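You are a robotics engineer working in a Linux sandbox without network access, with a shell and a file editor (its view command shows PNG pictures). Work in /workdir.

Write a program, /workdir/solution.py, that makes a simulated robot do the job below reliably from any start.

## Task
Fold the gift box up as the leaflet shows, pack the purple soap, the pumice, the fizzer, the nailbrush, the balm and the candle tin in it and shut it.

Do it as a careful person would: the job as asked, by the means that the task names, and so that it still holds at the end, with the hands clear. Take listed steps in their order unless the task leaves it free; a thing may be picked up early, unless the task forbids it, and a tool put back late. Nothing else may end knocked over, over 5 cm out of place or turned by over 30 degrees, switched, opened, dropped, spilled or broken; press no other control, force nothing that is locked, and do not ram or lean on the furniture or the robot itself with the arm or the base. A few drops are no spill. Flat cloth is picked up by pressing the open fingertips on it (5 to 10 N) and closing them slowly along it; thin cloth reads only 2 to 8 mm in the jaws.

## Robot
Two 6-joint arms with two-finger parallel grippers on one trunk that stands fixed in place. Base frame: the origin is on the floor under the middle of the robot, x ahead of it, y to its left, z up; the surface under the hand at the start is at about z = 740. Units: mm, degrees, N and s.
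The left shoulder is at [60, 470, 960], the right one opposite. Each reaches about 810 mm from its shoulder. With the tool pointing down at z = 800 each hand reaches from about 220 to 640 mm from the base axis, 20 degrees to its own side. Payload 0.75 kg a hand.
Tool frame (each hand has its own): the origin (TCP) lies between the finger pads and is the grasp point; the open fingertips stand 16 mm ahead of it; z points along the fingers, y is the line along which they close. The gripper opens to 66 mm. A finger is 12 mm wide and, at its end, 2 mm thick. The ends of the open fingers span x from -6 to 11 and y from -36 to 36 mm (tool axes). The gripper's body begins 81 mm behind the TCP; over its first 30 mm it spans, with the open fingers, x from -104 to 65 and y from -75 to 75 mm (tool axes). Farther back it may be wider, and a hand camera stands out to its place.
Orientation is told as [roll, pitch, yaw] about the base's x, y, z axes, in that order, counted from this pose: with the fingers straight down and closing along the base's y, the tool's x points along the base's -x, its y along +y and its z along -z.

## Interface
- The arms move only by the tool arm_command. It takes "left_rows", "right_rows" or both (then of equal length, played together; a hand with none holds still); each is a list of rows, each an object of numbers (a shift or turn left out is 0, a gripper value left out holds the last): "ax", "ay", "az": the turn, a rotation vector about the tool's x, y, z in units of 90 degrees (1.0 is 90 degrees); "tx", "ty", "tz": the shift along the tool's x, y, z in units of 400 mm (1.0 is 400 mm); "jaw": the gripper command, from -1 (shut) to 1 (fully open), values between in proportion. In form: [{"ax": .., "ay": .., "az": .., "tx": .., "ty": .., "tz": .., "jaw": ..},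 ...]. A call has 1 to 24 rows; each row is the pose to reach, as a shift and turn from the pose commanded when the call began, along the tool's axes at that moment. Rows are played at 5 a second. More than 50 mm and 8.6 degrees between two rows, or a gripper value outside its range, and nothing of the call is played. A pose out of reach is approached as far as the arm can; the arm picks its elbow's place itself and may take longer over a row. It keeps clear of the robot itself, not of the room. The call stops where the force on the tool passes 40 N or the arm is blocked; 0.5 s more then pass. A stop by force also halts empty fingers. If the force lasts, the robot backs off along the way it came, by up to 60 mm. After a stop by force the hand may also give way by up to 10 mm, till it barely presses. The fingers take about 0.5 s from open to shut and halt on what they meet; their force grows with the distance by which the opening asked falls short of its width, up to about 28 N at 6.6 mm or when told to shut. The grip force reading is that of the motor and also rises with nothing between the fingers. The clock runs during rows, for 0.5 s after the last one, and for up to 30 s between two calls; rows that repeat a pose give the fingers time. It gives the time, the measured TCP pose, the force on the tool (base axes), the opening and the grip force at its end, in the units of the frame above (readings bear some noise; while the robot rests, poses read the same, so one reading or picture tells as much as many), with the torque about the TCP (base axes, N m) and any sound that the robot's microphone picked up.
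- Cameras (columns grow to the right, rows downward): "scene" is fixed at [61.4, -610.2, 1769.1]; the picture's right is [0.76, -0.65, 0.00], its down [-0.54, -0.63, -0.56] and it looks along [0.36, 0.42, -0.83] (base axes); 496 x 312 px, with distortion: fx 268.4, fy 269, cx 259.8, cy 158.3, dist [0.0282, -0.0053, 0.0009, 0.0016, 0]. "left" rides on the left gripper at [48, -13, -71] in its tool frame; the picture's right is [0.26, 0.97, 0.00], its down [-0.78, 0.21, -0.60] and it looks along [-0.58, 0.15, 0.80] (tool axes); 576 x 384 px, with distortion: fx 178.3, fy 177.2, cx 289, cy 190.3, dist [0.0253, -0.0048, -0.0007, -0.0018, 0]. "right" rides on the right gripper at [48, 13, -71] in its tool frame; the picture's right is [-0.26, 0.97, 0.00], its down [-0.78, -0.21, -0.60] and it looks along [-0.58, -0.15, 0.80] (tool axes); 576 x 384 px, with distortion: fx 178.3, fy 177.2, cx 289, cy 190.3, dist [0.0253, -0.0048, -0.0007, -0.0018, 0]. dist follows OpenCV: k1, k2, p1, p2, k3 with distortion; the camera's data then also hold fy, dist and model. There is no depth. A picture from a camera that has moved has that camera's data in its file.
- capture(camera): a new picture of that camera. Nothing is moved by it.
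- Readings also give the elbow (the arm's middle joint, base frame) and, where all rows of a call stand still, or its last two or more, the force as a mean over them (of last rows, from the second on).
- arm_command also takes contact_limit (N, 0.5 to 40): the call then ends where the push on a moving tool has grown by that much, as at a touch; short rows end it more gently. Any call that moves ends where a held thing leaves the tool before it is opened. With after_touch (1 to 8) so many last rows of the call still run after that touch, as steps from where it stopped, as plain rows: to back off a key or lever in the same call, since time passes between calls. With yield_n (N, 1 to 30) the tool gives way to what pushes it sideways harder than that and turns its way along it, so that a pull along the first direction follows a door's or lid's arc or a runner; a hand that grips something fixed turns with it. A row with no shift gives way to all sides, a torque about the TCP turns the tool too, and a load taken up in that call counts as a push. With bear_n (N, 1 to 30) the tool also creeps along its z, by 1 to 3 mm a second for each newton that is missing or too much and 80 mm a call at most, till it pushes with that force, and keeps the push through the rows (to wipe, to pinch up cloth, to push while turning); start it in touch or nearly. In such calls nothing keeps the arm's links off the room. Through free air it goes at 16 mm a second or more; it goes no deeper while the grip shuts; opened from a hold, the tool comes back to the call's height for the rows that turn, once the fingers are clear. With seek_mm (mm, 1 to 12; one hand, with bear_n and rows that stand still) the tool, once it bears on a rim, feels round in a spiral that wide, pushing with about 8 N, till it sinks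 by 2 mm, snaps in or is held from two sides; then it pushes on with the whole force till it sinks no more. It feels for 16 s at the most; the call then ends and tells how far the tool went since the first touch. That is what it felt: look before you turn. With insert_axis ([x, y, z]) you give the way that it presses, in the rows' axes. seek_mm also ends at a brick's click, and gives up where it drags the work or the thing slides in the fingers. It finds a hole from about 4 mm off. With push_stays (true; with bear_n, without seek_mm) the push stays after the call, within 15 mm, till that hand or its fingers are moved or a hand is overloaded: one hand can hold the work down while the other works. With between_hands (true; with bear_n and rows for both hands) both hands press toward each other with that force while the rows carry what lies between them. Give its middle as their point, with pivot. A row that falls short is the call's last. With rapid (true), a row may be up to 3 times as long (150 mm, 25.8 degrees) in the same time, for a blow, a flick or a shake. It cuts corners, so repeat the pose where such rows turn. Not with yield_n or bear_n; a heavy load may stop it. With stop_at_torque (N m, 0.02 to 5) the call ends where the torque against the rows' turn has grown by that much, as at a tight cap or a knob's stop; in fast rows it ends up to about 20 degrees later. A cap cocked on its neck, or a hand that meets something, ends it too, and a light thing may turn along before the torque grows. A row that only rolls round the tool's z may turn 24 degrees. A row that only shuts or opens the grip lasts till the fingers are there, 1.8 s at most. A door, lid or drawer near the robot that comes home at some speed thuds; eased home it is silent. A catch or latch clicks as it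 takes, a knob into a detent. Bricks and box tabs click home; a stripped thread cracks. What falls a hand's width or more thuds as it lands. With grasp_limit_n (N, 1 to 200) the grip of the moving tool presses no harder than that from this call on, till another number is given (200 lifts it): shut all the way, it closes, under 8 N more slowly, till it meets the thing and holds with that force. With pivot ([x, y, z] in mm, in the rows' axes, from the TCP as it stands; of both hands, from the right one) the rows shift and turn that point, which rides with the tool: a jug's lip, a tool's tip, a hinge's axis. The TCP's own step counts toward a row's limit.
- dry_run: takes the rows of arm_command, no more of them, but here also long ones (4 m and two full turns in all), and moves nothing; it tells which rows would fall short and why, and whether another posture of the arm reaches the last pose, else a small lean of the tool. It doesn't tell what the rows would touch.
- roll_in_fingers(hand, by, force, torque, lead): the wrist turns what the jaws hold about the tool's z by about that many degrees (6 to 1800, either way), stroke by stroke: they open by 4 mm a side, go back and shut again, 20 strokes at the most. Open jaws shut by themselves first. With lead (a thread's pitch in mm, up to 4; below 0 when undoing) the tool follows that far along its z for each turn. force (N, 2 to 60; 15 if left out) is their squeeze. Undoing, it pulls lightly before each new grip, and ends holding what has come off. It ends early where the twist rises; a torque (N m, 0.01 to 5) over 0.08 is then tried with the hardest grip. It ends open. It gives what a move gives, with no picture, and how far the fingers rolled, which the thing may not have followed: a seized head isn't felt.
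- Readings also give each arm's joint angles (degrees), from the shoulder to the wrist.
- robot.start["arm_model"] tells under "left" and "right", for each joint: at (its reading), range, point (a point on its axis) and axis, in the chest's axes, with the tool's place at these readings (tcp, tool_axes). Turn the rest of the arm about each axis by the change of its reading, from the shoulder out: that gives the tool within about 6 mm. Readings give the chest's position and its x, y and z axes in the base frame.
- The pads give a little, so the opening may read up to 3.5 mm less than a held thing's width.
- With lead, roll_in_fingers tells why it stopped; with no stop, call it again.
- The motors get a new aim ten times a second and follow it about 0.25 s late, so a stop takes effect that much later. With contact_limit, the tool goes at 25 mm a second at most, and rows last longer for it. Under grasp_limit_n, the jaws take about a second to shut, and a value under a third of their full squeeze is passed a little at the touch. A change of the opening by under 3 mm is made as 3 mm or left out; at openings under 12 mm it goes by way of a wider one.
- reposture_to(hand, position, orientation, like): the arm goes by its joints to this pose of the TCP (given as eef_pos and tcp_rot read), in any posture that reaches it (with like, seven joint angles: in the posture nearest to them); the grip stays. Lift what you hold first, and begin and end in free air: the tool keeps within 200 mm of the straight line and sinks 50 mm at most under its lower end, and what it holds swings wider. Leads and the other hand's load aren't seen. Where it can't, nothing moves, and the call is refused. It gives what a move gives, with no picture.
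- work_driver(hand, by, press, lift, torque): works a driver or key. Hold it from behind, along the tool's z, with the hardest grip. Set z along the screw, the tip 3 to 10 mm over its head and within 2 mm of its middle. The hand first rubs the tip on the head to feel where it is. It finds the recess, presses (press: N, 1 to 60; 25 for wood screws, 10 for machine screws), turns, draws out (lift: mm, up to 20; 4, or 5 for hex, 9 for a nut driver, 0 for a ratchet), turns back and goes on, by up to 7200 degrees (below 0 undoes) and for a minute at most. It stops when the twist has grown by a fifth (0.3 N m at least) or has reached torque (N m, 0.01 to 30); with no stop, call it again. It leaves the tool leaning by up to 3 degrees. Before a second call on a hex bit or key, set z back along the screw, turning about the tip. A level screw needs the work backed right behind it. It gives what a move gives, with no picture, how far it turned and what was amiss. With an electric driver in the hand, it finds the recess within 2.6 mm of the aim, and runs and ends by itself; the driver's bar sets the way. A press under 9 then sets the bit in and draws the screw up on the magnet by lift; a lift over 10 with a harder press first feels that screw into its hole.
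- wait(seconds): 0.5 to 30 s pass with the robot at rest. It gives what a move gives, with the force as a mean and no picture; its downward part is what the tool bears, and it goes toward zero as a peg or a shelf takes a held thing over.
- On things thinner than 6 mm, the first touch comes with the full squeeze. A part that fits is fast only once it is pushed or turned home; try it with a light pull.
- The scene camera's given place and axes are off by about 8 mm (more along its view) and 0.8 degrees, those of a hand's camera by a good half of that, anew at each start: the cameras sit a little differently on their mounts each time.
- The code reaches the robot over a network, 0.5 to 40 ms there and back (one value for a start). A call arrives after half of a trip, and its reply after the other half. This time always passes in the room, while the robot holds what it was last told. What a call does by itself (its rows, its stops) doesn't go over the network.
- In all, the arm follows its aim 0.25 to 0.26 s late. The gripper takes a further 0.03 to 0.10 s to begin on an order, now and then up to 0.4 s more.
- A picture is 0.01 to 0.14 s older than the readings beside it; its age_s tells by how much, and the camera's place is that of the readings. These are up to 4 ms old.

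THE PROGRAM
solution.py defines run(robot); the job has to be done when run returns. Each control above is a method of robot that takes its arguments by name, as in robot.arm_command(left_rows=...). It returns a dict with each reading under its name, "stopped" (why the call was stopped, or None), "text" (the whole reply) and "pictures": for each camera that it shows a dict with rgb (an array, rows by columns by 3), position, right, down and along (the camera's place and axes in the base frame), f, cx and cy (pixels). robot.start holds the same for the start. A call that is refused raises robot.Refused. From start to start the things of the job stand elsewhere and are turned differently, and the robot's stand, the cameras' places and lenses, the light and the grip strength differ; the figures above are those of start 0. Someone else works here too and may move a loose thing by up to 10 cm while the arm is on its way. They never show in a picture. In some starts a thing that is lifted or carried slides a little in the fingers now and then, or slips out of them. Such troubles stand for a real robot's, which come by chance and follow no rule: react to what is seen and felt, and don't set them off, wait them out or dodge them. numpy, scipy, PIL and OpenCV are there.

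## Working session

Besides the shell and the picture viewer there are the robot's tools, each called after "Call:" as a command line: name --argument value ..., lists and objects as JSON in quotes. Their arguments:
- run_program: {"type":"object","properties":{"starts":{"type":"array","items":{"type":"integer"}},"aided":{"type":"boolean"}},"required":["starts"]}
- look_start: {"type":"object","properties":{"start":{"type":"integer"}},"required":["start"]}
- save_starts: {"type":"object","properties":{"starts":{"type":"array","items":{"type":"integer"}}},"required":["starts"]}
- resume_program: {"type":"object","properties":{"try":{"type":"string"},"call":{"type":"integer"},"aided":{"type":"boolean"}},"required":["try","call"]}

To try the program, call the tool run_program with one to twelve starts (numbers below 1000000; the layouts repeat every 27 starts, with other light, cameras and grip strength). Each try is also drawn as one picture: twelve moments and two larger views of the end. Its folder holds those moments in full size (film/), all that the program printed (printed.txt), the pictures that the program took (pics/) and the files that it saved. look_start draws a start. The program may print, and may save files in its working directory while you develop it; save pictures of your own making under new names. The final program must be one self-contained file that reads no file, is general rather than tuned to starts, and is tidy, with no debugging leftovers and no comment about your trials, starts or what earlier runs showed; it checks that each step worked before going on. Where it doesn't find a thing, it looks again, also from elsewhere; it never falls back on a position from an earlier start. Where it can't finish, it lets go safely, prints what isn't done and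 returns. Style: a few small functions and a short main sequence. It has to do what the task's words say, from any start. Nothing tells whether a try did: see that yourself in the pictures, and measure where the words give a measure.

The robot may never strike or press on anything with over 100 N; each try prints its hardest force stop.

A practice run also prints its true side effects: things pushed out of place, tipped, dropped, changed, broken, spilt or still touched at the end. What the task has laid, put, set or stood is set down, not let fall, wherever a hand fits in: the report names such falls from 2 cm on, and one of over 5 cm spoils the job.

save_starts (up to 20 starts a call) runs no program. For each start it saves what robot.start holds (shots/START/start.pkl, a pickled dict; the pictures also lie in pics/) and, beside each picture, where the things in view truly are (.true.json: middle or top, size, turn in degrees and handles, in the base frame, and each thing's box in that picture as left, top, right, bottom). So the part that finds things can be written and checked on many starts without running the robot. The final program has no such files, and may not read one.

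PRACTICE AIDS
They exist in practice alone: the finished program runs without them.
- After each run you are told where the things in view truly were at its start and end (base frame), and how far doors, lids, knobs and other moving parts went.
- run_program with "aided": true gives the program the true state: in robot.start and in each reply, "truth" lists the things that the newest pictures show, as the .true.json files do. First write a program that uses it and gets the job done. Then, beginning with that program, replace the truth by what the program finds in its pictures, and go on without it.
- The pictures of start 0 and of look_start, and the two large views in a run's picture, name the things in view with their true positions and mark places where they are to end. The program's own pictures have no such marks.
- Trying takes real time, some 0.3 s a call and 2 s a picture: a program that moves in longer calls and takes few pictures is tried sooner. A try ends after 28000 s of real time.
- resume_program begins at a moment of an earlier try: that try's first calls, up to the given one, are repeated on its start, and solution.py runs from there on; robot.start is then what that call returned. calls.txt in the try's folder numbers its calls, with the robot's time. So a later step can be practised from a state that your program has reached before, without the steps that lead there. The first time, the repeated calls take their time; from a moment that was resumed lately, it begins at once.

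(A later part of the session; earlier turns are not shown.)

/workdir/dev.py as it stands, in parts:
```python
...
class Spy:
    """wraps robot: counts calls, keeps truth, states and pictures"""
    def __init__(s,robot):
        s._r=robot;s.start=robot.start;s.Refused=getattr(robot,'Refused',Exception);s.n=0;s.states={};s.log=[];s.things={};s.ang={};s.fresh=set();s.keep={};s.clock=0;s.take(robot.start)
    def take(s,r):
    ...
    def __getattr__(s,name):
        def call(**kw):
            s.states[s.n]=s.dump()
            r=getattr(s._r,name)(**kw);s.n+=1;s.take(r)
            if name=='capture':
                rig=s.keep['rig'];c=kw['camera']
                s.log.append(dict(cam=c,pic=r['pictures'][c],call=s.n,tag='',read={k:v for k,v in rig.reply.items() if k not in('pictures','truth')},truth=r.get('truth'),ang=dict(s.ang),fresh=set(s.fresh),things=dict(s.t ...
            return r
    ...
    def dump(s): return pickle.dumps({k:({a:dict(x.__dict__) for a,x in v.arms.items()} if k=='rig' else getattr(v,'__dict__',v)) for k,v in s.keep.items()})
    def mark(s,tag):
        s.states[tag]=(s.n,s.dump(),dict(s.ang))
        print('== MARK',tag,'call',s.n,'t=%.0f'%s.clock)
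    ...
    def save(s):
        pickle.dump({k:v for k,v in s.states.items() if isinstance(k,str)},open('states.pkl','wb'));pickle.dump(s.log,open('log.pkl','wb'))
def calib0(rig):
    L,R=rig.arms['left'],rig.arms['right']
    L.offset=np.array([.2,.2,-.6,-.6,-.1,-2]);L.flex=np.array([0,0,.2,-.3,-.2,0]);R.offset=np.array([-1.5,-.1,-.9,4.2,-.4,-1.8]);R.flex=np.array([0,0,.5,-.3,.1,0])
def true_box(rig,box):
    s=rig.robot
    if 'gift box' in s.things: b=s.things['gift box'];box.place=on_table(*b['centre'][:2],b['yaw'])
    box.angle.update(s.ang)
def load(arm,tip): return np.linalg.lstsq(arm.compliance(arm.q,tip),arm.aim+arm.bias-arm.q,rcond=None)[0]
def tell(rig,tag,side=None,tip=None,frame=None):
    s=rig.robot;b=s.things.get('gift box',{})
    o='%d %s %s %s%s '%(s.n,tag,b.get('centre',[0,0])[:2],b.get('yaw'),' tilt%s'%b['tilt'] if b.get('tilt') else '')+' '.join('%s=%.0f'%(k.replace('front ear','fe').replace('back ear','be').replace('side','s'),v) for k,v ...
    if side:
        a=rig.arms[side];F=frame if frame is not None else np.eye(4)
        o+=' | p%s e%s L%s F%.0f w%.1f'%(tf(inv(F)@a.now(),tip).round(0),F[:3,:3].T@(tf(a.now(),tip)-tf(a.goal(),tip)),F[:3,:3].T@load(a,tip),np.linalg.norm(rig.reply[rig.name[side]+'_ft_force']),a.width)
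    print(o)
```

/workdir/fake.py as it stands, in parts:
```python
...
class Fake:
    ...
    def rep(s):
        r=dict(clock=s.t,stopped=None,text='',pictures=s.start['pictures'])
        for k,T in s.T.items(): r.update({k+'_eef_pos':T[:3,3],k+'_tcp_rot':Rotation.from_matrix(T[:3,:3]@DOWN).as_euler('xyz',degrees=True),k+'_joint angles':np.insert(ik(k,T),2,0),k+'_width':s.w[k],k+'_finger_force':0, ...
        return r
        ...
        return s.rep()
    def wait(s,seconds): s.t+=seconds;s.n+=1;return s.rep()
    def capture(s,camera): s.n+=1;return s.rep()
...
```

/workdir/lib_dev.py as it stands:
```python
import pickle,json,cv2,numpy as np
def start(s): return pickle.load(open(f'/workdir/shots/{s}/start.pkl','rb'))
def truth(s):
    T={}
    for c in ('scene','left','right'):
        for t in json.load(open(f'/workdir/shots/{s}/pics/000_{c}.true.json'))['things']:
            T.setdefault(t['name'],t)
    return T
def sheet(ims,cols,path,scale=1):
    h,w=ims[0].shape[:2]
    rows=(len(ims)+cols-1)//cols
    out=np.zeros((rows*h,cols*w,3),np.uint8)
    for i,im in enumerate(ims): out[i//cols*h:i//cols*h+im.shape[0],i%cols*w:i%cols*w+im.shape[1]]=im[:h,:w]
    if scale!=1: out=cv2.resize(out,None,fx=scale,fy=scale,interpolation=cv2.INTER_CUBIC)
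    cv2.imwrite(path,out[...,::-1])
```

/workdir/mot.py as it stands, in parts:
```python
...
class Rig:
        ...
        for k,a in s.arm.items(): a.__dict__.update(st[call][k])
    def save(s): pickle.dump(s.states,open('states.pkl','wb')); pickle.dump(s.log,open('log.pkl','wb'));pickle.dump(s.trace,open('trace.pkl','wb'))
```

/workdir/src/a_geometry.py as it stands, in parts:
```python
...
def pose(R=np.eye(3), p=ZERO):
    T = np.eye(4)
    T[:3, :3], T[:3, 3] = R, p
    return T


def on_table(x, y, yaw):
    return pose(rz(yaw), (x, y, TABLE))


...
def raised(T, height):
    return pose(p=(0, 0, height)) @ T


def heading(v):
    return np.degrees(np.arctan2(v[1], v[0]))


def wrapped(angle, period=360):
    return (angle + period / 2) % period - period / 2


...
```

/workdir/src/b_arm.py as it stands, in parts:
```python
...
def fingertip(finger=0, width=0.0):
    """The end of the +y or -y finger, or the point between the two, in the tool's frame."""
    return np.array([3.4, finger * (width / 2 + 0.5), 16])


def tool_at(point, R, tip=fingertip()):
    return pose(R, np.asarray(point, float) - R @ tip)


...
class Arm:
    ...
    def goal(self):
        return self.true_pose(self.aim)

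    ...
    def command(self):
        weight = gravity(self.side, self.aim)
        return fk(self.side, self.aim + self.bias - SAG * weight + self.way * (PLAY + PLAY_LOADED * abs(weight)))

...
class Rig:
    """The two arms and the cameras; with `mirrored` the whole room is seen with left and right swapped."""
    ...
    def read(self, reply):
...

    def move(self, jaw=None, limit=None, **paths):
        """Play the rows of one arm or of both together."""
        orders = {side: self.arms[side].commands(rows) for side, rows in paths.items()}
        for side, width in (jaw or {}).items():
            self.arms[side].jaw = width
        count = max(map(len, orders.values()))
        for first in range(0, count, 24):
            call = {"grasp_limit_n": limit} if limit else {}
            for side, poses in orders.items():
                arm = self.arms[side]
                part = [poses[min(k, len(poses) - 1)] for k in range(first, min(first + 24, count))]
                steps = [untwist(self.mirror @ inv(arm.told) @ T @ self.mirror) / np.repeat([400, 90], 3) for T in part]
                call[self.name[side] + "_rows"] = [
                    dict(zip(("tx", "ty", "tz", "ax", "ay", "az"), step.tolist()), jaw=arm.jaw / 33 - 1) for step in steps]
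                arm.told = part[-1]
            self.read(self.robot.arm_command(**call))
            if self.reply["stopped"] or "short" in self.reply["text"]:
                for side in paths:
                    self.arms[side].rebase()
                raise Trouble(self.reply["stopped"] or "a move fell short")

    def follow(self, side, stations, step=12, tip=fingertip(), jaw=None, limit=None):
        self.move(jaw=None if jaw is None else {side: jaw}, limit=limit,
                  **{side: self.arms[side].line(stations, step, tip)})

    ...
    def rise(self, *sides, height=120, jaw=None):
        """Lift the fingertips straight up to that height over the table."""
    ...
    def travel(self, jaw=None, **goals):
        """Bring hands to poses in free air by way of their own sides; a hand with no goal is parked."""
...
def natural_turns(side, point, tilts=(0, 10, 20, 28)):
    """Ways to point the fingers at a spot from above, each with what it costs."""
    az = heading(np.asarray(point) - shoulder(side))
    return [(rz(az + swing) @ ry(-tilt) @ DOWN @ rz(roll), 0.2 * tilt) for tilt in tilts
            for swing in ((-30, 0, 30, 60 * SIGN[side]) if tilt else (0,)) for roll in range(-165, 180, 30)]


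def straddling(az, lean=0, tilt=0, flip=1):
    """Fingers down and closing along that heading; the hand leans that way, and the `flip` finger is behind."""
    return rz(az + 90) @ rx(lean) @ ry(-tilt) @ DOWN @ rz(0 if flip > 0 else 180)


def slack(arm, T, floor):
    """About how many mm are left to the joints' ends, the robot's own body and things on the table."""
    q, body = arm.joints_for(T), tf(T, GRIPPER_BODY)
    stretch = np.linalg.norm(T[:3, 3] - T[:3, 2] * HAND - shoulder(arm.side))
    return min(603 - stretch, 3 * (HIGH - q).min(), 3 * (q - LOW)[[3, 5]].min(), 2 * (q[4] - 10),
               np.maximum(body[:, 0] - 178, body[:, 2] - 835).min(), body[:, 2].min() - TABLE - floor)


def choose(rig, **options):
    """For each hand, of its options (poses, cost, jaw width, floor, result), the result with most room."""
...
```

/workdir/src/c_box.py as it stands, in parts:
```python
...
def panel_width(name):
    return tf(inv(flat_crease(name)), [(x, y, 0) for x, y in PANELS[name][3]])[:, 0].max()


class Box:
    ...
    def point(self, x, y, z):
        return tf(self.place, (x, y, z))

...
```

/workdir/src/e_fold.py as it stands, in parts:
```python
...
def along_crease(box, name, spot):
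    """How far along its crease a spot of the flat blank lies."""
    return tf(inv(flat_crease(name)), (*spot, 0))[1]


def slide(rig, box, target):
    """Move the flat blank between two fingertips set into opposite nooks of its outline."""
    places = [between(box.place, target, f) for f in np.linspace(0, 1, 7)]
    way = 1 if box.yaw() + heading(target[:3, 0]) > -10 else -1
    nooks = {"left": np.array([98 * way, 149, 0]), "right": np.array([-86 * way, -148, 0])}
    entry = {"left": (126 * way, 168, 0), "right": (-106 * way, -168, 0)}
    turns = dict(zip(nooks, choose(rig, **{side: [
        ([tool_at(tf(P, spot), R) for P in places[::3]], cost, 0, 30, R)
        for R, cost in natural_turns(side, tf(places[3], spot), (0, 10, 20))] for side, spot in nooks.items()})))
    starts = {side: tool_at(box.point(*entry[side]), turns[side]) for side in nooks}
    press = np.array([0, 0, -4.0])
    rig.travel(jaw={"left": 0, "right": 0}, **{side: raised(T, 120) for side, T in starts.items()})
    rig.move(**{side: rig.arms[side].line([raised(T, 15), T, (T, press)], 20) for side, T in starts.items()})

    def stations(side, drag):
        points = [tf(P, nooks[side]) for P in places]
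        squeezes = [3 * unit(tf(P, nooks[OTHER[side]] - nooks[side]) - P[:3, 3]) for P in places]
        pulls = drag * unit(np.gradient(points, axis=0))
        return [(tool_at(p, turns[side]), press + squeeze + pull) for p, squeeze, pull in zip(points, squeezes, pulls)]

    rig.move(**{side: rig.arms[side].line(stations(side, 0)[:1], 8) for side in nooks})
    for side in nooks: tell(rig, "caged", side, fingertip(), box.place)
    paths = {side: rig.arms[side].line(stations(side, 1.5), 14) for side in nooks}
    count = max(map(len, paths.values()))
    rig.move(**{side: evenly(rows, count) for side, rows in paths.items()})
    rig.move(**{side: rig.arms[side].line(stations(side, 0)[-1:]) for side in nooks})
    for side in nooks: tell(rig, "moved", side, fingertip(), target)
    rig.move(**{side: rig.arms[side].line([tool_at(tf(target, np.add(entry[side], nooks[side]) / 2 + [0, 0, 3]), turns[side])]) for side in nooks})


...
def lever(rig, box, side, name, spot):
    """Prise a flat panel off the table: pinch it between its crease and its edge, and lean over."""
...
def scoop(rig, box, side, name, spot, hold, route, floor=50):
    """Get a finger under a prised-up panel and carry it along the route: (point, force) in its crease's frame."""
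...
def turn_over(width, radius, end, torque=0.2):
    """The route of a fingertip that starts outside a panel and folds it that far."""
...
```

```bash
cd /workdir; python3 - <<'E'
s=open('src/b_arm.py').read()
s=s.replace('''    def move(self, jaw=None''','''    def anchor(self):
        """Rows count from the commanded pose, which no reading tells: so name it outright, in free air."""
        for side, arm in self.arms.items():
            arm.told = arm.command()
            T = self.mirror @ arm.told @ self.mirror
            turn = Rotation.from_matrix(T[:3, :3] @ DOWN).as_euler("xyz", degrees=True)
            self.read(self.robot.reposture_to(hand=self.name[side], position=T[:3, 3].tolist(), orientation=turn.tolist(),
                                              like=np.insert(arm.aim, 2, 0).tolist()))

    def move(self, jaw=None''')
open('src/b_arm.py','w').write(s)
s=open('fake.py').read()
s=s.replace("    def wait(","    def reposture_to(s,hand,position,orientation,like): s.n+=1;s.t+=1;s.T[hand]=pose(Rotation.from_euler('xyz',orientation,degrees=True).as_matrix()@DOWN,position);return s.rep()\n    def wait(")
open('fake.py','w').write(s)
s=open('src/e_fold.py').read()
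s=s.replace("way = 1 if box.yaw() + heading(target[:3, 0]) > -10 else -1","way = 1 if box.point(126, 168, 0)[0] < 570 else -1").replace("press = np.array([0, 0, -4.0])","press = np.array([0, 0, -5.0])").replace("squeezes = [3 *","squeezes = [2 *")
open('src/e_fold.py','w').write(s)
E
cat > solution.py <<'E'
exec(open('/workdir/dev.py').read())
def look(rig,box,side):
    rig.robot.capture(camera=side);true_box(rig,box)
def run(robot):
    s=Spy(robot);rig=Rig(s);box=Box(np.eye(4));s.keep.update(rig=rig,box=box);calib0(rig);true_box(rig,box)
    try:
        rig.travel();rig.anchor()
        for k in range(2):
            slide(rig,box,on_table(390,-25,-25));rig.rise();look(rig,box,'right');tell(rig,'slid')
            if abs(box.yaw()+25)<4 and np.hypot(*(box.place[:2,3]-[390,-25]))<12: break
        s.mark('placed')
        lever(rig,box,'left','side-',(0,30));lever(rig,box,'right','side+',(0,-30));lever(rig,box,'right','inner',(0,0))
        s.mark('levered')
        scoop(rig,box,'right','side+',(0,-50),(0,60),turn_over(51,42,140))
        s.mark('far')
    except Exception: traceback.print_exc(file=sys.stdout)
    s.save()
E
python3 fake.py
```

```text
    . gap inf room 30 25
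== MARK placed call 12 t=21
== MARK levered call 42 t=77
    . gap inf room 30 30
(-20, 1, 0)
== MARK far call 58 t=106
robot time 105.70000000000002 cpu 1.0814158916473389
```

Call:
run_program --starts '[0]' --aided true

```text
start 0: the program ran to its end; ended at 13 s after 7 calls; force stops 1, the hardest at 40 N; side effects: none; picture: runs/029_start0/film.png
truly, at the start (base frame, mm): gift box middle [390.0, 13.0, 741.0], turned 12.0 degrees; purple soap middle [550.0, 255.0, 750.0], turned 81.0 degrees; gift box inside top [389.0, 14.0, 743.0], turned 12.0 degrees; pumice middle [572.0, 496.0, 750.0], turned 145.0 degrees; fizzer middle [681.0, -171.0, 749.0], turned 29.0 degrees; nailbrush middle [674.0, -369.0, 751.0], turned 100.0 degrees; balm middle [423.0, 543.0, 749.0], turned 128.0 degrees; candle tin middle [529.0, -372.0, 749.0], turned -107.0 degrees; gift box left back ear middle [256.0, 104.0, 741.0], turned to 0.0 degrees (shut 90.0, open 0.0); gift box back wall middle [365.0, 127.0, 741.0], turned to -0.0 degrees (shut 90.0, open 0.0); gift box left lid wing middle [242.0, 219.0, 741.0], turned to 0.0 degrees (shut 90.0, open 0.0); gift box left side middle [280.0, -11.0, 741.0], turned to 0.0 degrees (shut 90.0, open 0.0); gift box lid middle [342.0, 237.0, 741.0], turned to 0.0 degrees (shut 90.0, open 0.0); gift box right back ear middle [475.0, 150.0, 741.0], turned to 0.0 degrees (shut 90.0, open 0.0); gift box right lid wing middle [441.0, 261.0, 741.0], turned to 0.0 degrees (shut 90.0, open 0.0); gift box lid flap middle [320.0, 342.0, 741.0], turned to 0.0 degrees (shut 90.0, open 0.0)
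truly, at the end (base frame, mm): gift box middle [390.0, 13.0, 741.0], turned 12.0 degrees; purple soap middle [550.0, 255.0, 750.0], turned 81.0 degrees; gift box inside top [389.0, 14.0, 743.0], turned 12.0 degrees; pumice middle [572.0, 496.0, 750.0], turned 145.0 degrees; fizzer middle [681.0, -171.0, 749.0], turned 29.0 degrees; nailbrush middle [674.0, -369.0, 751.0], turned 100.0 degrees; balm middle [423.0, 543.0, 749.0], turned 128.0 degrees; candle tin middle [529.0, -372.0, 749.0], turned -107.0 degrees; gift box left front ear middle [304.0, -126.0, 741.0], turned to -0.0 degrees (shut 90.0, open 0.0); gift box right lid wing middle [441.0, 261.0, 741.0], turned to 0.0 degrees (shut 90.0, open 0.0); gift box right back ear middle [475.0, 150.0, 741.0], turned to 0.0 degrees (shut 90.0, open 0.0); gift box inner wall middle [426.0, -158.0, 741.0], turned to 0.0 degrees (shut 90.0, open 0.0); gift box wall top middle [420.0, -130.0, 741.0], turned to -0.0 degrees (shut 90.0, open 0.0); gift box front wall middle [414.0, -102.0, 741.0], turned to -0.0 degrees (shut 90.0, open 0.0); gift box lid middle [342.0, 237.0, 741.0], turned to 0.0 degrees (shut 90.0, open 0.0); gift box back wall middle [365.0, 127.0, 741.0], turned to -0.0 degrees (shut 90.0, open 0.0)
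truly, parts that move: gift box left back ear turns from 90 (shut) to 0 (open) degrees: 0 at the start, 0 to 0 on the way, 0 at the end; gift box back wall turns from 90 (shut) to 0 (open) degrees: -0 at the start, -0 to -0 on the way, -0 at the end; gift box left lid wing turns from 90 (shut) to 0 (open) degrees: 0 at the start, 0 to 0 on the way, 0 at the end; gift box left side turns from 90 (shut) to 0 (open) degrees: 0 at the start, 0 to 0 on the way, 0 at the end; gift box lid turns from 90 (shut) to 0 (open) degrees: 0 at the start, 0 to 0 on the way, 0 at the end; gift box right back ear turns from 90 (shut) to 0 (open) degrees: 0 at the start, 0 to 0 on the way, 0 at the end; gift box right lid wing turns from 90 (shut) to 0 (open) degrees: 0 at the start, 0 to 0 on the way, 0 at the end; gift box lid flap turns from 90 (shut) to 0 (open) degrees: 0 at the start, 0 to 0 on the way, 0 at the end
    . gap inf room 30 25
Traceback (most recent call last):
  File "solution.py", line 9, in run
    slide(rig,box,on_table(390,-25,-25));rig.rise();look(rig,box,'right');tell(rig,'slid')
    ~~~~~^^^^^^^^^^^^^^^^^^^^^^^^^^^^^^^
  File "/workdir/src/e_fold.py", line 41, in slide
    rig.move(**{side: rig.arms[side].line(stations(side, 0)[:1], 8) for side in nooks})
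    ~~~~~~~~^^^^^^^^^^^^^^^^^^^^^^^^^^^^^^^^^^^^^^^^^^^^^^^^^^^^^^^^^^^^^^^^^^^^^^^^^^^
  File "/workdir/src/b_arm.py", line 222, in move
    raise Trouble(self.reply["stopped"] or "a move fell short")
<run_path>.Trouble: stopped in row 5 (right hand): the force on the tool passed its limit at 40 N (the readings are from after the stop); the commanded pose is now the measured one
```

```bash
cd /workdir; cat runs/029_start0/calls.txt; python3 - <<'E'
import cv2,glob
from lib_dev import *
f=sorted(glob.glob('runs/029_start0/film/*'));print(f[-3:]);ims=[cv2.imread(x)[...,::-1] for x in f[-3:]];print(ims[0].shape);sheet(ims,3,'v/a.png',1500/3/ims[0].shape[1])
E
```

```text
1 2.4 s arm_command
2 3.1 s reposture_to
3 3.8 s reposture_to
4 7.2 s arm_command
5 9.3 s arm_command
6 12.0 s arm_command
7 13.4 s arm_command
['runs/029_start0/film/09_13s.png', 'runs/029_start0/film/10_13s.png', 'runs/029_start0/film/11_13s.png']
(400, 640, 3)
```

View /workdir/v/a.png

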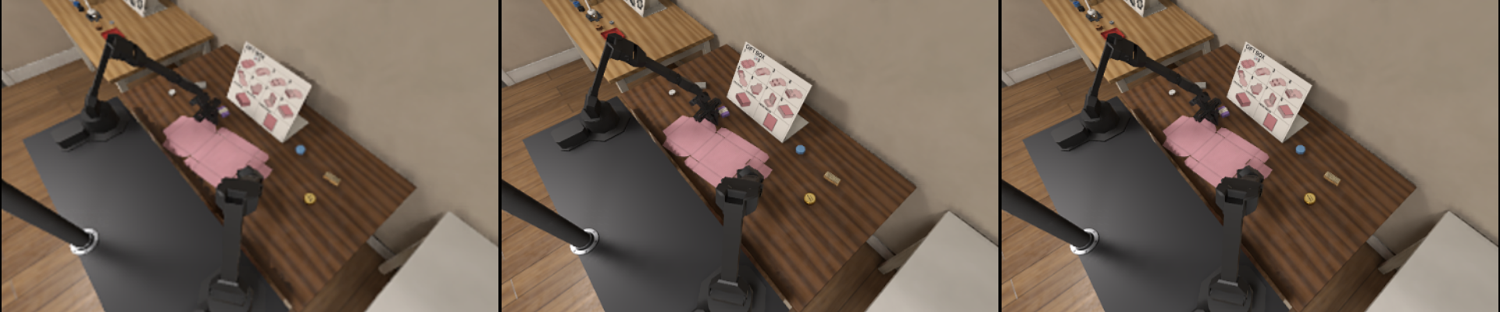

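```bash
cd /workdir; python3 - <<'E'
s=open('dev.py').read()
s=s.replace("r=getattr(s._r,name)(**kw);s.n+=1;s.take(r)","r=getattr(s._r,name)(**kw);s.n+=1;s.take(r)\n            if 'clock' in r: s.trace.append((s.n,name,[k[:-5] for k in kw if k.endswith('_rows')],s.states[s.n-1],{k:v for k,v in r.items() if k not in('pictures','truth')},dict(s.ang),s.things.get('gift box')))")
s=s.replace("s.keep={};","s.keep={};s.trace=[];").replace("pickle.dump(s.log,open('log.pkl','wb'))","pickle.dump(s.log,open('log.pkl','wb'));pickle.dump(s.trace,open('trace.pkl','wb'))")
open('dev.py','w').write(s)
E
cat > tr.py <<'E'
exec(open('/workdir/dev.py').read())
run=sorted(glob.glob('runs/*'))[-1] if sys.argv[1]=='-' else glob.glob('runs/%s*'%sys.argv[1])[0]
lo,hi=map(int,sys.argv[2:4])
class R: pass
for n,name,sides,st,r,ang,b in pickle.load(open(run+'/trace.pkl','rb')):
    if not lo<=n<=hi: continue
    d=pickle.loads(st);x=R();x.start=r;mir=d.get('mirrored',False);g=Rig(x,mir);B=on_table(*b['centre'][:2],b['yaw']) if b else np.eye(4)
    for k in (sides or SIGN):
        k=g.name[k];a=g.arms[k];q,w=a.q,a.width;a.__dict__.update(d['rig'][k]);a.q=q;t=fingertip()
        print(n,'%.0fs'%r['clock'],k[0],'p',tf(inv(B)@a.now(),t),'e',B[:3,:3].T@(tf(a.now(),t)-tf(a.goal(),t)),'L',B[:3,:3].T@load(a,t),'F',np.round(r[g.name[k]+'_ft_force']),'w',w,'dq',a.aim+a.bias-a.q,r['stopped'] or '')
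E
cat > solution.py <<'E'
exec(open('/workdir/dev.py').read())
def run(robot):
    s=Spy(robot);rig=Rig(s);box=Box(np.eye(4));s.keep.update(rig=rig,box=box);calib0(rig);true_box(rig,box)
    try:
        rig.travel();rig.anchor();side='right';B=box.place
        for tilt,roll,F in ((0,15,2),(0,15,5),(20,15,2)):
            R=rz(50)@ry(-tilt)@DOWN@rz(roll);T=lambda *p:tool_at(tf(B,p),R);press=np.array([0,0,-F])
            rig.travel(jaw={side:0},right=T(-136,-198,120))
            rig.follow(side,[T(-136,-198,15)],20);rig.follow(side,[T(-136,-198,0),(T(-136,-198,0),press)],20)
            for k in range(1,4): rig.follow(side,[(T(-136+10*k,-198+10*k,0),press)],8)
            for k in (2,0): rig.follow(side,[(T(-136+10*k,-198+10*k,0),press)],8)
    except Exception: traceback.print_exc(file=sys.stdout)
    s.save()
E
```

```text
(no output)
```

Call:
resume_program --try "029_start0" --call 1 --aided true

```text
start 0: the program ran to its end; ended at 28 s after 19 calls; force stops 1, the hardest at 40 N; side effects: none; picture: runs/030_start0/film.png
truly, at the start (base frame, mm): gift box middle [390.0, 13.0, 741.0], turned 12.0 degrees; purple soap middle [550.0, 255.0, 750.0], turned 81.0 degrees; gift box inside top [389.0, 14.0, 743.0], turned 12.0 degrees; pumice middle [572.0, 496.0, 750.0], turned 145.0 degrees; fizzer middle [681.0, -171.0, 749.0], turned 29.0 degrees; nailbrush middle [674.0, -369.0, 751.0], turned 100.0 degrees; balm middle [423.0, 543.0, 749.0], turned 128.0 degrees; candle tin middle [529.0, -372.0, 749.0], turned -107.0 degrees; gift box left back ear middle [256.0, 104.0, 741.0], turned to 0.0 degrees (shut 90.0, open 0.0); gift box back wall middle [365.0, 127.0, 741.0], turned to -0.0 degrees (shut 90.0, open 0.0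); gift box left lid wing middle [242.0, 219.0, 741.0], turned to 0.0 degrees (shut 90.0, open 0.0); gift box left side middle [280.0, -11.0, 741.0], turned to 0.0 degrees (shut 90.0, open 0.0); gift box lid middle [342.0, 237.0, 741.0], turned to 0.0 degrees (shut 90.0, open 0.0); gift box right back ear middle [475.0, 150.0, 741.0], turned to 0.0 degrees (shut 90.0, open 0.0); gift box right lid wing middle [441.0, 261.0, 741.0], turned to 0.0 degrees (shut 90.0, open 0.0); gift box lid flap middle [320.0, 342.0, 741.0], turned to 0.0 degrees (shut 90.0, open 0.0)
truly, at the end (base frame, mm): gift box middle [390.0, 13.0, 741.0], turned 12.0 degrees; purple soap middle [550.0, 255.0, 750.0], turned 81.0 degrees; gift box inside top [389.0, 14.0, 743.0], turned 12.0 degrees; pumice middle [572.0, 496.0, 750.0], turned 145.0 degrees; fizzer middle [681.0, -171.0, 749.0], turned 29.0 degrees; nailbrush middle [674.0, -369.0, 751.0], turned 100.0 degrees; balm middle [423.0, 543.0, 749.0], turned 128.0 degrees; candle tin middle [529.0, -372.0, 749.0], turned -107.0 degrees; gift box left front ear middle [304.0, -126.0, 741.0], turned to -0.0 degrees (shut 90.0, open 0.0); gift box inner wall middle [426.0, -158.0, 741.0], turned to 0.0 degrees (shut 90.0, open 0.0); gift box wall top middle [420.0, -130.0, 741.0], turned to -0.0 degrees (shut 90.0, open 0.0); gift box front wall middle [414.0, -102.0, 741.0], turned to -0.0 degrees (shut 90.0, open 0.0); gift box left side middle [280.0, -11.0, 741.0], turned to 0.0 degrees (shut 90.0, open 0.0); gift box right front ear middle [524.0, -79.0, 741.0], turned to -0.0 degrees (shut 90.0, open 0.0); gift box lid flap middle [320.0, 342.0, 741.0], turned to 0.0 degrees (shut 90.0, open 0.0); gift box right side middle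 [499.0, 36.0, 741.0], turned to 0.0 degrees (shut 90.0, open 0.0)
truly, parts that move: gift box left back ear turns from 90 (shut) to 0 (open) degrees: 0 at the start, 0 to 0 on the way, 0 at the end; gift box back wall turns from 90 (shut) to 0 (open) degrees: -0 at the start, -0 to -0 on the way, -0 at the end; gift box left lid wing turns from 90 (shut) to 0 (open) degrees: 0 at the start, 0 to 0 on the way, 0 at the end; gift box left side turns from 90 (shut) to 0 (open) degrees: 0 at the start, 0 to 0 on the way, 0 at the end; gift box lid turns from 90 (shut) to 0 (open) degrees: 0 at the start, 0 to 0 on the way, 0 at the end; gift box right back ear turns from 90 (shut) to 0 (open) degrees: 0 at the start, 0 to 0 on the way, 0 at the end; gift box right lid wing turns from 90 (shut) to 0 (open) degrees: 0 at the start, 0 to 0 on the way, 0 at the end; gift box lid flap turns from 90 (shut) to 0 (open) degrees: 0 at the start, 0 to 0 on the way, 0 at the end
Traceback (most recent call last):
  File "solution.py", line 10, in run
    for k in range(1,4): rig.follow(side,[(T(-136+10*k,-198+10*k,0),press)],8)
                         ~~~~~~~~~~^^^^^^^^^^^^^^^^^^^^^^^^^^^^^^^^^^^^^^^^^^^
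  File "/workdir/src/b_arm.py", line 225, in follow
    self.move(jaw=None if jaw is None else {side: jaw}, limit=limit,
    ~~~~~~~~~^^^^^^^^^^^^^^^^^^^^^^^^^^^^^^^^^^^^^^^^^^^^^^^^^^^^^^^
  File "/workdir/src/b_arm.py", line 222, in move
    raise Trouble(self.reply["stopped"] or "a move fell short")
<run_path>.Trouble: stopped in row 2 (right hand): the force on the tool passed its limit at 40 N (the readings are from after the stop); the commanded pose is now the measured one
```

```bash
cd /workdir; python3 tr.py - 4 40 | grep ' r p'
```

```text
4 7s r p [ -38.5 -414.5  304.6] e [-0.6 -1.2 -3. ] L [-0.6  0.5  2.3] F [ 1. -0.  2.] w 0.0 dq [ 0.1 -0.2 -0.3  0.2  0.  -0. ] 
5 9s r p [-134.9 -198.1  121.6] e [ 1.2 -0.   1.7] L [-0.   0.3 -2.5] F [1. 1. 3.] w 0.0 dq [ 0.   0.2  0.1  0.2  0.  -0.1] 
6 11s r p [-136.6 -198.2   15.6] e [-0.6 -0.1  0.7] L [ 1.2  0.7 -2.5] F [0. 1. 2.] w 0.0 dq [-0.1  0.2 -0.2  0.2  0.1 -0.1] 
7 12s r p [-136.6 -198.1    0. ] e [-0.6 -0.   0.1] L [ 0.2  0.  -2.5] F [2. 2. 2.] w 0.0 dq [-0.2  0.3 -0.2  0.3  0.3 -0.5] 
8 13s r p [-127.9 -189.5   -0. ] e [-1.9 -1.5  0. ] L [ 3.   2.3 -5.8] F [-4. -4.  2.] w 0.0 dq [-0.1  0.2 -0.   0.4 -0.4 -0.2] 
9 14s r p [-117.6 -179.3   -1.2] e [-1.6 -1.2 -1.2] L [ 1.1  0.9 -1.8] F [-3. -4.  1.] w 0.0 dq [-0.1  0.1 -0.1  0.3 -0.1  0. ] 
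10 15s r p [-107.5 -170.5   -1.4] e [-1.5 -2.4 -1.4] L [ 1.7  1.8 -2.5] F [-5. -5.  3.] w 0.0 dq [ 0.1  0.1 -0.1  0.2 -0.3  0.2] 
11 16s r p [-115.  -177.6   -1.3] e [ 1.   0.5 -1.2] L [-2.8 -1.9  2.5] F [ 4.  5. -3.] w 0.0 dq [-0.1 -0.2  0.4  0.4 -0.1 -0.1] 
12 17s r p [-136.  -198.8   -0.1] e [ 0.1 -0.7 -0.1] L [ 0.2  0.5 -2.3] F [ 4.  4. -4.] w 0.0 dq [ 0.1  0.2  0.   0.  -0.   0.2] 
13 19s r p [-136.5 -199.9  118.4] e [-0.4 -1.7 -1.5] L [-0.7  0.1  2.1] F [-0. -0. -4.] w 0.0 dq [ 0.   0.1 -0.5  0.3  0.5  0.1] 
14 21s r p [ -38.9 -414.   307.4] e [-1.  -0.8 -0.2] L [ 2.7  0.2 -0.6] F [-0. -0. -3.] w 0.0 dq [-0.   0.1 -0.1  0.3 -0.2 -0.2] 
15 23s r p [-137.3 -200.5  120.4] e [-1.3 -2.4  0.5] L [ 3.7  3.2 -4. ] F [2. 1. 2.] w 0.0 dq [ 0.1  0.4 -0.5  0.1  0.   0.4] 
16 25s r p [-135.2 -197.4   17.2] e [0.8 0.6 2.2] L [ 1.2  0.9 -5.1] F [1. 2. 3.] w 0.0 dq [-0.1  0.3  0.1  0.4 -0.2 -0.1] 
17 26s r p [-137.5 -197.9   -0.7] e [-1.5  0.1 -0.7] L [ 1.   0.2 -4.8] F [ 1. -0.  8.] w 0.0 dq [-0.1  0.3  0.1 -0.  -0.1  0.4] 
18 27s r p [-137.1 -197.7   -0.8] e [-11.1  -9.6  -0.8] L [ 16.4  12.7 -24.3] F [-15. -18.  24.] w 0.0 dq [ 0.2  0.9 -1.2  0.  -1.5  0.2] 
19 28s r p [-135.3 -196.7   -0.6] e [-19.2 -18.7  -0.6] L [ 28.8  22.7 -39.8] F [1. 2. 0.] w 0.0 dq [ 0.7  2.2 -3.8 -0.4 -0.5  0.9] stopped in row 2 (right hand): the force on the tool passed its limit at 40 N (the readings are from after the stop); the commanded pose is now the measured one
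```

```bash
cd /workdir; cat > solution.py <<'E'
exec(open('/workdir/dev.py').read())
def run(robot):
    s=Spy(robot);rig=Rig(s);box=Box(np.eye(4));s.keep.update(rig=rig,box=box);calib0(rig);true_box(rig,box)
    try:
        rig.travel();rig.anchor();side='right';name='inner';flip=1;tilt=0;width=50;tip=fingertip(-flip,width-3);a=rig.arms[side]
        def grip(lean):
            crease=box.crease(name);R=straddling(heading(-crease[:3,0]),lean,tilt,flip)
            return tool_at(tf(crease,(2,0,0)),R,tip)
        rig.travel(jaw={side:62},right=raised(grip(0),120))
        for lean,F in ((-1.5,5),(-1.5,10),(0.5,10),(2.5,10),(-3.5,10),(-5.5,10),(-3.5,15)):
            true_box(rig,box);T=grip(lean);press=np.array([0,0,-F]);C=box.crease(name)
            rig.follow(side,[raised(T,15),raised(T,6),T,(T,press)],12,tip,jaw=62);z=tf(a.now(),fingertip())[2]-740
            rig.follow(side,[(T,press)],tip=tip,jaw=0,limit=18);w=a.width
            tell(rig,'lean %s F %s z%.1f'%(lean,F,z),side,tip,C)
            if w>30:
                try:
                    rig.follow(side,[T,raised(T,12)],6,tip);s.capture(camera=side);print('      lifted w',a.width,s.things['gift box']['centre'],s.ang)
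                    rig.follow(side,[raised(T,1)],6,tip)
                except Trouble as e: print('      lost');rig.follow(side,[raised(a.now(),20)],jaw=62);rig.anchor()
            rig.follow(side,[raised(T,3),raised(T,15)],6,tip,jaw=62)
    except Exception: traceback.print_exc(file=sys.stdout)
    s.save()
E
sed -i "s/print('      lifted w',a.width,s.things\['gift box'\]\['centre'\],s.ang)/print('      lifted w',a.width,s.things['gift box inner wall'[9:]]['centre'])/" solution.py
```

```text
(no output)
```

Call:
resume_program --try "029_start0" --call 3 --aided true

```text
start 0: the program ran to its end; ended at 39 s after 19 calls; force stops 1, the hardest at 40 N; side effects: none; picture: runs/031_start0/film.png
truly, at the start (base frame, mm): gift box middle [390.0, 13.0, 741.0], turned 12.0 degrees; purple soap middle [550.0, 255.0, 750.0], turned 81.0 degrees; gift box inside top [389.0, 14.0, 743.0], turned 12.0 degrees; pumice middle [572.0, 496.0, 750.0], turned 145.0 degrees; fizzer middle [681.0, -171.0, 749.0], turned 29.0 degrees; nailbrush middle [674.0, -369.0, 751.0], turned 100.0 degrees; balm middle [423.0, 543.0, 749.0], turned 128.0 degrees; candle tin middle [529.0, -372.0, 749.0], turned -107.0 degrees; gift box left back ear middle [256.0, 104.0, 741.0], turned to 0.0 degrees (shut 90.0, open 0.0); gift box back wall middle [365.0, 127.0, 741.0], turned to -0.0 degrees (shut 90.0, open 0.0); gift box left lid wing middle [242.0, 219.0, 741.0], turned to 0.0 degrees (shut 90.0, open 0.0); gift box left side middle [280.0, -11.0, 741.0], turned to 0.0 degrees (shut 90.0, open 0.0); gift box lid middle [342.0, 237.0, 741.0], turned to 0.0 degrees (shut 90.0, open 0.0); gift box right back ear middle [475.0, 150.0, 741.0],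 turned to 0.0 degrees (shut 90.0, open 0.0); gift box right lid wing middle [441.0, 261.0, 741.0], turned to 0.0 degrees (shut 90.0, open 0.0); gift box lid flap middle [320.0, 342.0, 741.0], turned to 0.0 degrees (shut 90.0, open 0.0)
truly, at the end (base frame, mm): gift box middle [387.0, 23.0, 742.0], turned 12.0 degrees; purple soap middle [550.0, 255.0, 750.0], turned 81.0 degrees; gift box inside top [387.0, 24.0, 743.0], turned 12.0 degrees; pumice middle [572.0, 496.0, 750.0], turned 145.0 degrees; fizzer middle [681.0, -171.0, 749.0], turned 29.0 degrees; nailbrush middle [674.0, -369.0, 751.0], turned 100.0 degrees; balm middle [423.0, 543.0, 749.0], turned 128.0 degrees; candle tin middle [529.0, -372.0, 749.0], turned -107.0 degrees; gift box inner wall middle [424.0, -148.0, 741.0], turned to 1.4 degrees (shut 90.0, open 0.0); gift box wall top middle [418.0, -120.0, 742.0], turned to -0.8 degrees (shut 90.0, open 0.0); gift box front wall middle [412.0, -92.0, 742.0], turned to -0.7 degrees (shut 90.0, open 0.0); gift box left front ear middle [302.0, -116.0, 742.0], turned to 0.0 degrees (shut 90.0, open 0.0); gift box right front ear middle [521.0, -69.0, 742.0], turned to 0.1 degrees (shut 90.0, open 0.0); gift box left side middle [278.0, -1.0, 742.0], turned to -0.0 degrees (shut 90.0, open 0.0); gift box right side middle [497.0, 46.0, 742.0], turned to 0.1 degrees (shut 90.0, open 0.0); gift box back wall middle [363.0, 137.0, 742.0], turned to 0.1 degrees (shut 90.0, open 0.0)
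truly, parts that move: gift box left back ear turns from 90 (shut) to 0 (open) degrees: 0 at the start, 0 to 0 on the way, 0 at the end; gift box back wall turns from 90 (shut) to 0 (open) degrees: -0 at the start, -0 to 0.1 on the way, 0.1 at the end; gift box left lid wing turns from 90 (shut) to 0 (open) degrees: 0 at the start, 0 to 0 on the way, 0 at the end; gift box left side turns from 90 (shut) to 0 (open) degrees: 0 at the start, 0 to 0 on the way, -0 at the end; gift box lid turns from 90 (shut) to 0 (open) degrees: 0 at the start, 0 to 0 on the way, 0 at the end; gift box right back ear turns from 90 (shut) to 0 (open) degrees: 0 at the start, 0 to 0 on the way, 0 at the end; gift box right lid wing turns from 90 (shut) to 0 (open) degrees: 0 at the start, 0 to 0 on the way, 0 at the end; gift box lid flap turns from 90 (shut) to 0 (open) degrees: 0 at the start, 0 to 0 on the way, 0 at the end
7 lean -1.5 F 5 z-0.3 [390.0, 12.0] 12.0 inner=2 | p[ 5. -2. -1.] e[ 3.  -1.7 -0.9] L[-3.   4.2 -8. ] F13 w38.1
      lifted w 10.2 [425.0, -152.0, 742.0]
13 lean -1.5 F 10 z-0.5 [388.0, 17.0] 12.0 inner=1 | p[ 2. -3. -1.] e[-0.1 -3.2 -1.1] L[ -1.6   3.4 -11.9] F16 w45.6
      lifted w 0.0 [424.0, -146.0, 742.0]
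Traceback (most recent call last):
  File "solution.py", line 13, in run
    rig.follow(side,[(T,press)],tip=tip,jaw=0,limit=18);w=a.width
    ~~~~~~~~~~^^^^^^^^^^^^^^^^^^^^^^^^^^^^^^^^^^^^^^^^^
  File "/workdir/src/b_arm.py", line 225, in follow
    self.move(jaw=None if jaw is None else {side: jaw}, limit=limit,
    ~~~~~~~~~^^^^^^^^^^^^^^^^^^^^^^^^^^^^^^^^^^^^^^^^^^^^^^^^^^^^^^^
  File "/workdir/src/b_arm.py", line 222, in move
    raise Trouble(self.reply["stopped"] or "a move fell short")
<run_path>.Trouble: stopped in row 1 (right hand): the force on the tool passed its limit at 40 N (the readings are from after the stop); the commanded pose is now the measured one
```

```bash
cd /workdir; cat > feas.py <<'E'
exec(open('/workdir/dev.py').read())
from lib_dev import start,truth
def note(*a): global last;last=a[0]
class R: pass
def lever_ok(rig,box,side,name,spot):
    width=panel_width(name);along=along_crease(box,name,spot)
    def grip(lean,tilt,flip):
        c=box.crease(name);return tool_at(tf(c,(2,along,0)),straddling(heading(-c[:3,0]),lean,tilt,flip),fingertip(-flip,width-3))
    return max(min(slack(rig.arms[side],grip(l,t,f),8) for l in(-3,20,43)) for t in(-20,-10,0,10,20) for f in(1,-1))
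def scoop_ok(rig,box,side,name,spot,hold,lean=-18):
    along=along_crease(box,name,spot);route=turn_over(51,42,140);c=box.crease(name);options=[]
    for way in itertools.product((-20,-10,0,10,20),(1,-1),(-12,0,12)):
        R=straddling(heading(-c[:3,0])+way[2],lean,*way[:2]);poses=[tool_at(tf(c,p+[0,along,0]),R,fingertip(way[1],OPEN)) for p,_ in (route[0],route[7],route[-1])]
        options.append((poses,0.3*abs(way[0])+.4*abs(way[2]),OPEN,28,0))
    h=OTHER[side];holds=[([tool_at(box.point(*hold,CARD),R)],cost,0,30,R) for R,cost in natural_turns(h,box.point(*hold,0),(0,10,20,28,36))]
    try: choose(rig,**{side:options,h:holds})
    except Trouble: return -1
    return min(float(x) for x in last.split() if x not in('gap','room'))
for s in range(27):
    x=R();x.start=start(s);rig=Rig(x);b=truth(s)['gift box'];X,Y=b['centre'][:2];yaw=b['yaw']
    if abs(yaw)>90: Y=-Y;yaw=wrapped(180-yaw)
    box=Box(on_table(X,Y,yaw));o=''
    for name in('side-','side+'):
        lv=max(lever_ok(rig,box,side,name,(0,v)) for side in SIGN for v in(-60,0,60))
        o+=' | %s lever %3.0f scoop '%(name,lv)+' '.join('%s %3.0f'%(side[0],scoop_ok(rig,box,side,name,(0,-60*SIGN[side]),(0,70*SIGN[side]))) for side in SIGN)
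    print('%2d %4.0f %4.0f %3.0f'%(s,X,Y,yaw),o)
E
time python3 feas.py
```

```text
 0  390   13  12  | side- lever  22 scoop l  -1 r   5 | side+ lever  25 scoop l  30 r  -1
 1  373   -4  37  | side- lever  16 scoop l  -1 r  30 | side+ lever  25 scoop l  30 r  -1
 2  474  -18   4  | side- lever  16 scoop l  30 r  30 | side+ lever -34 scoop l  -1 r  -1
 3  406  -24  26  | side- lever  18 scoop l   6 r  26 | side+ lever  22 scoop l  30 r  -1
 4  451  -92   4  | side- lever  25 scoop l  30 r  30 | side+ lever   0 scoop l  -1 r  -1
 5  377  -16  29  | side- lever  22 scoop l  -1 r  25 | side+ lever  25 scoop l  30 r  -1
 6  431  -90   8  | side- lever  25 scoop l  20 r  23 | side+ lever   3 scoop l  -1 r  -1
 7  428 -164  18  | side- lever  25 scoop l  13 r  20 | side+ lever  15 scoop l  -1 r  -1
 8  459  -48  27  | side- lever  16 scoop l  30 r  26 | side+ lever  16 scoop l  21 r  -1
 9  394 -148  30  | side- lever  25 scoop l  -1 r  25 | side+ lever  16 scoop l   9 r  -1
10  456  -89   8  | side- lever  25 scoop l  30 r  30 | side+ lever  -9 scoop l  -1 r  -1
11  379  -15  14  | side- lever  22 scoop l  -1 r   2 | side+ lever  22 scoop l  30 r  -1
12  421 -205   5  | side- lever  25 scoop l  -1 r   4 | side+ lever  25 scoop l  -1 r   4
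13  441   19  15  | side- lever  23 scoop l  28 r  30 | side+ lever  21 scoop l  25 r  -1
14  427  -56   8  | side- lever  25 scoop l  15 r  30 | side+ lever  -9 scoop l  -1 r  -1
15  419 -102  26  | side- lever  25 scoop l  -1 r  29 | side+ lever  16 scoop l  17 r  -1
16  425 -152  23  | side- lever  25 scoop l   6 r  20 | side+ lever  11 scoop l  -1 r  -1
17  491  -58  24  | side- lever  13 scoop l  30 r  30 | side+ lever -17 scoop l  -1 r  -1
18  355 -141 -26  | side- lever  21 scoop l  17 r  -1 | side+ lever  25 scoop l  -1 r  30
19  409  -84  40  | side- lever  25 scoop l  -1 r  30 | side+ lever  16 scoop l  30 r  -1
20  364 -111  21  | side- lever  21 scoop l  -1 r  11 | side+ lever  22 scoop l  28 r  16
21  377   -8 -22  | side- lever  21 scoop l  10 r  -1 | side+ lever  25 scoop l  -1 r  30
22  478   -2  16  | side- lever  21 scoop l  30 r  30 | side+ lever   9 scoop l  -1 r  -1
23  393  -47  14  | side- lever  25 scoop l  -1 r   8 | side+ lever  19 scoop l  26 r  -1
24  343  -85  -7  | side- lever  -9 scoop l  -1 r  -1 | side+ lever  25 scoop l  -1 r  30
25  416   -7  18  | side- lever  24 scoop l   2 r  30 | side+ lever  22 scoop l  29 r  -1
26  421   27  -8  | side- lever  22 scoop l  27 r   9 | side+ lever  15 scoop l  -1 r  -1
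real	0m12.439s
user	0m12.314s
sys	0m0.115s
```

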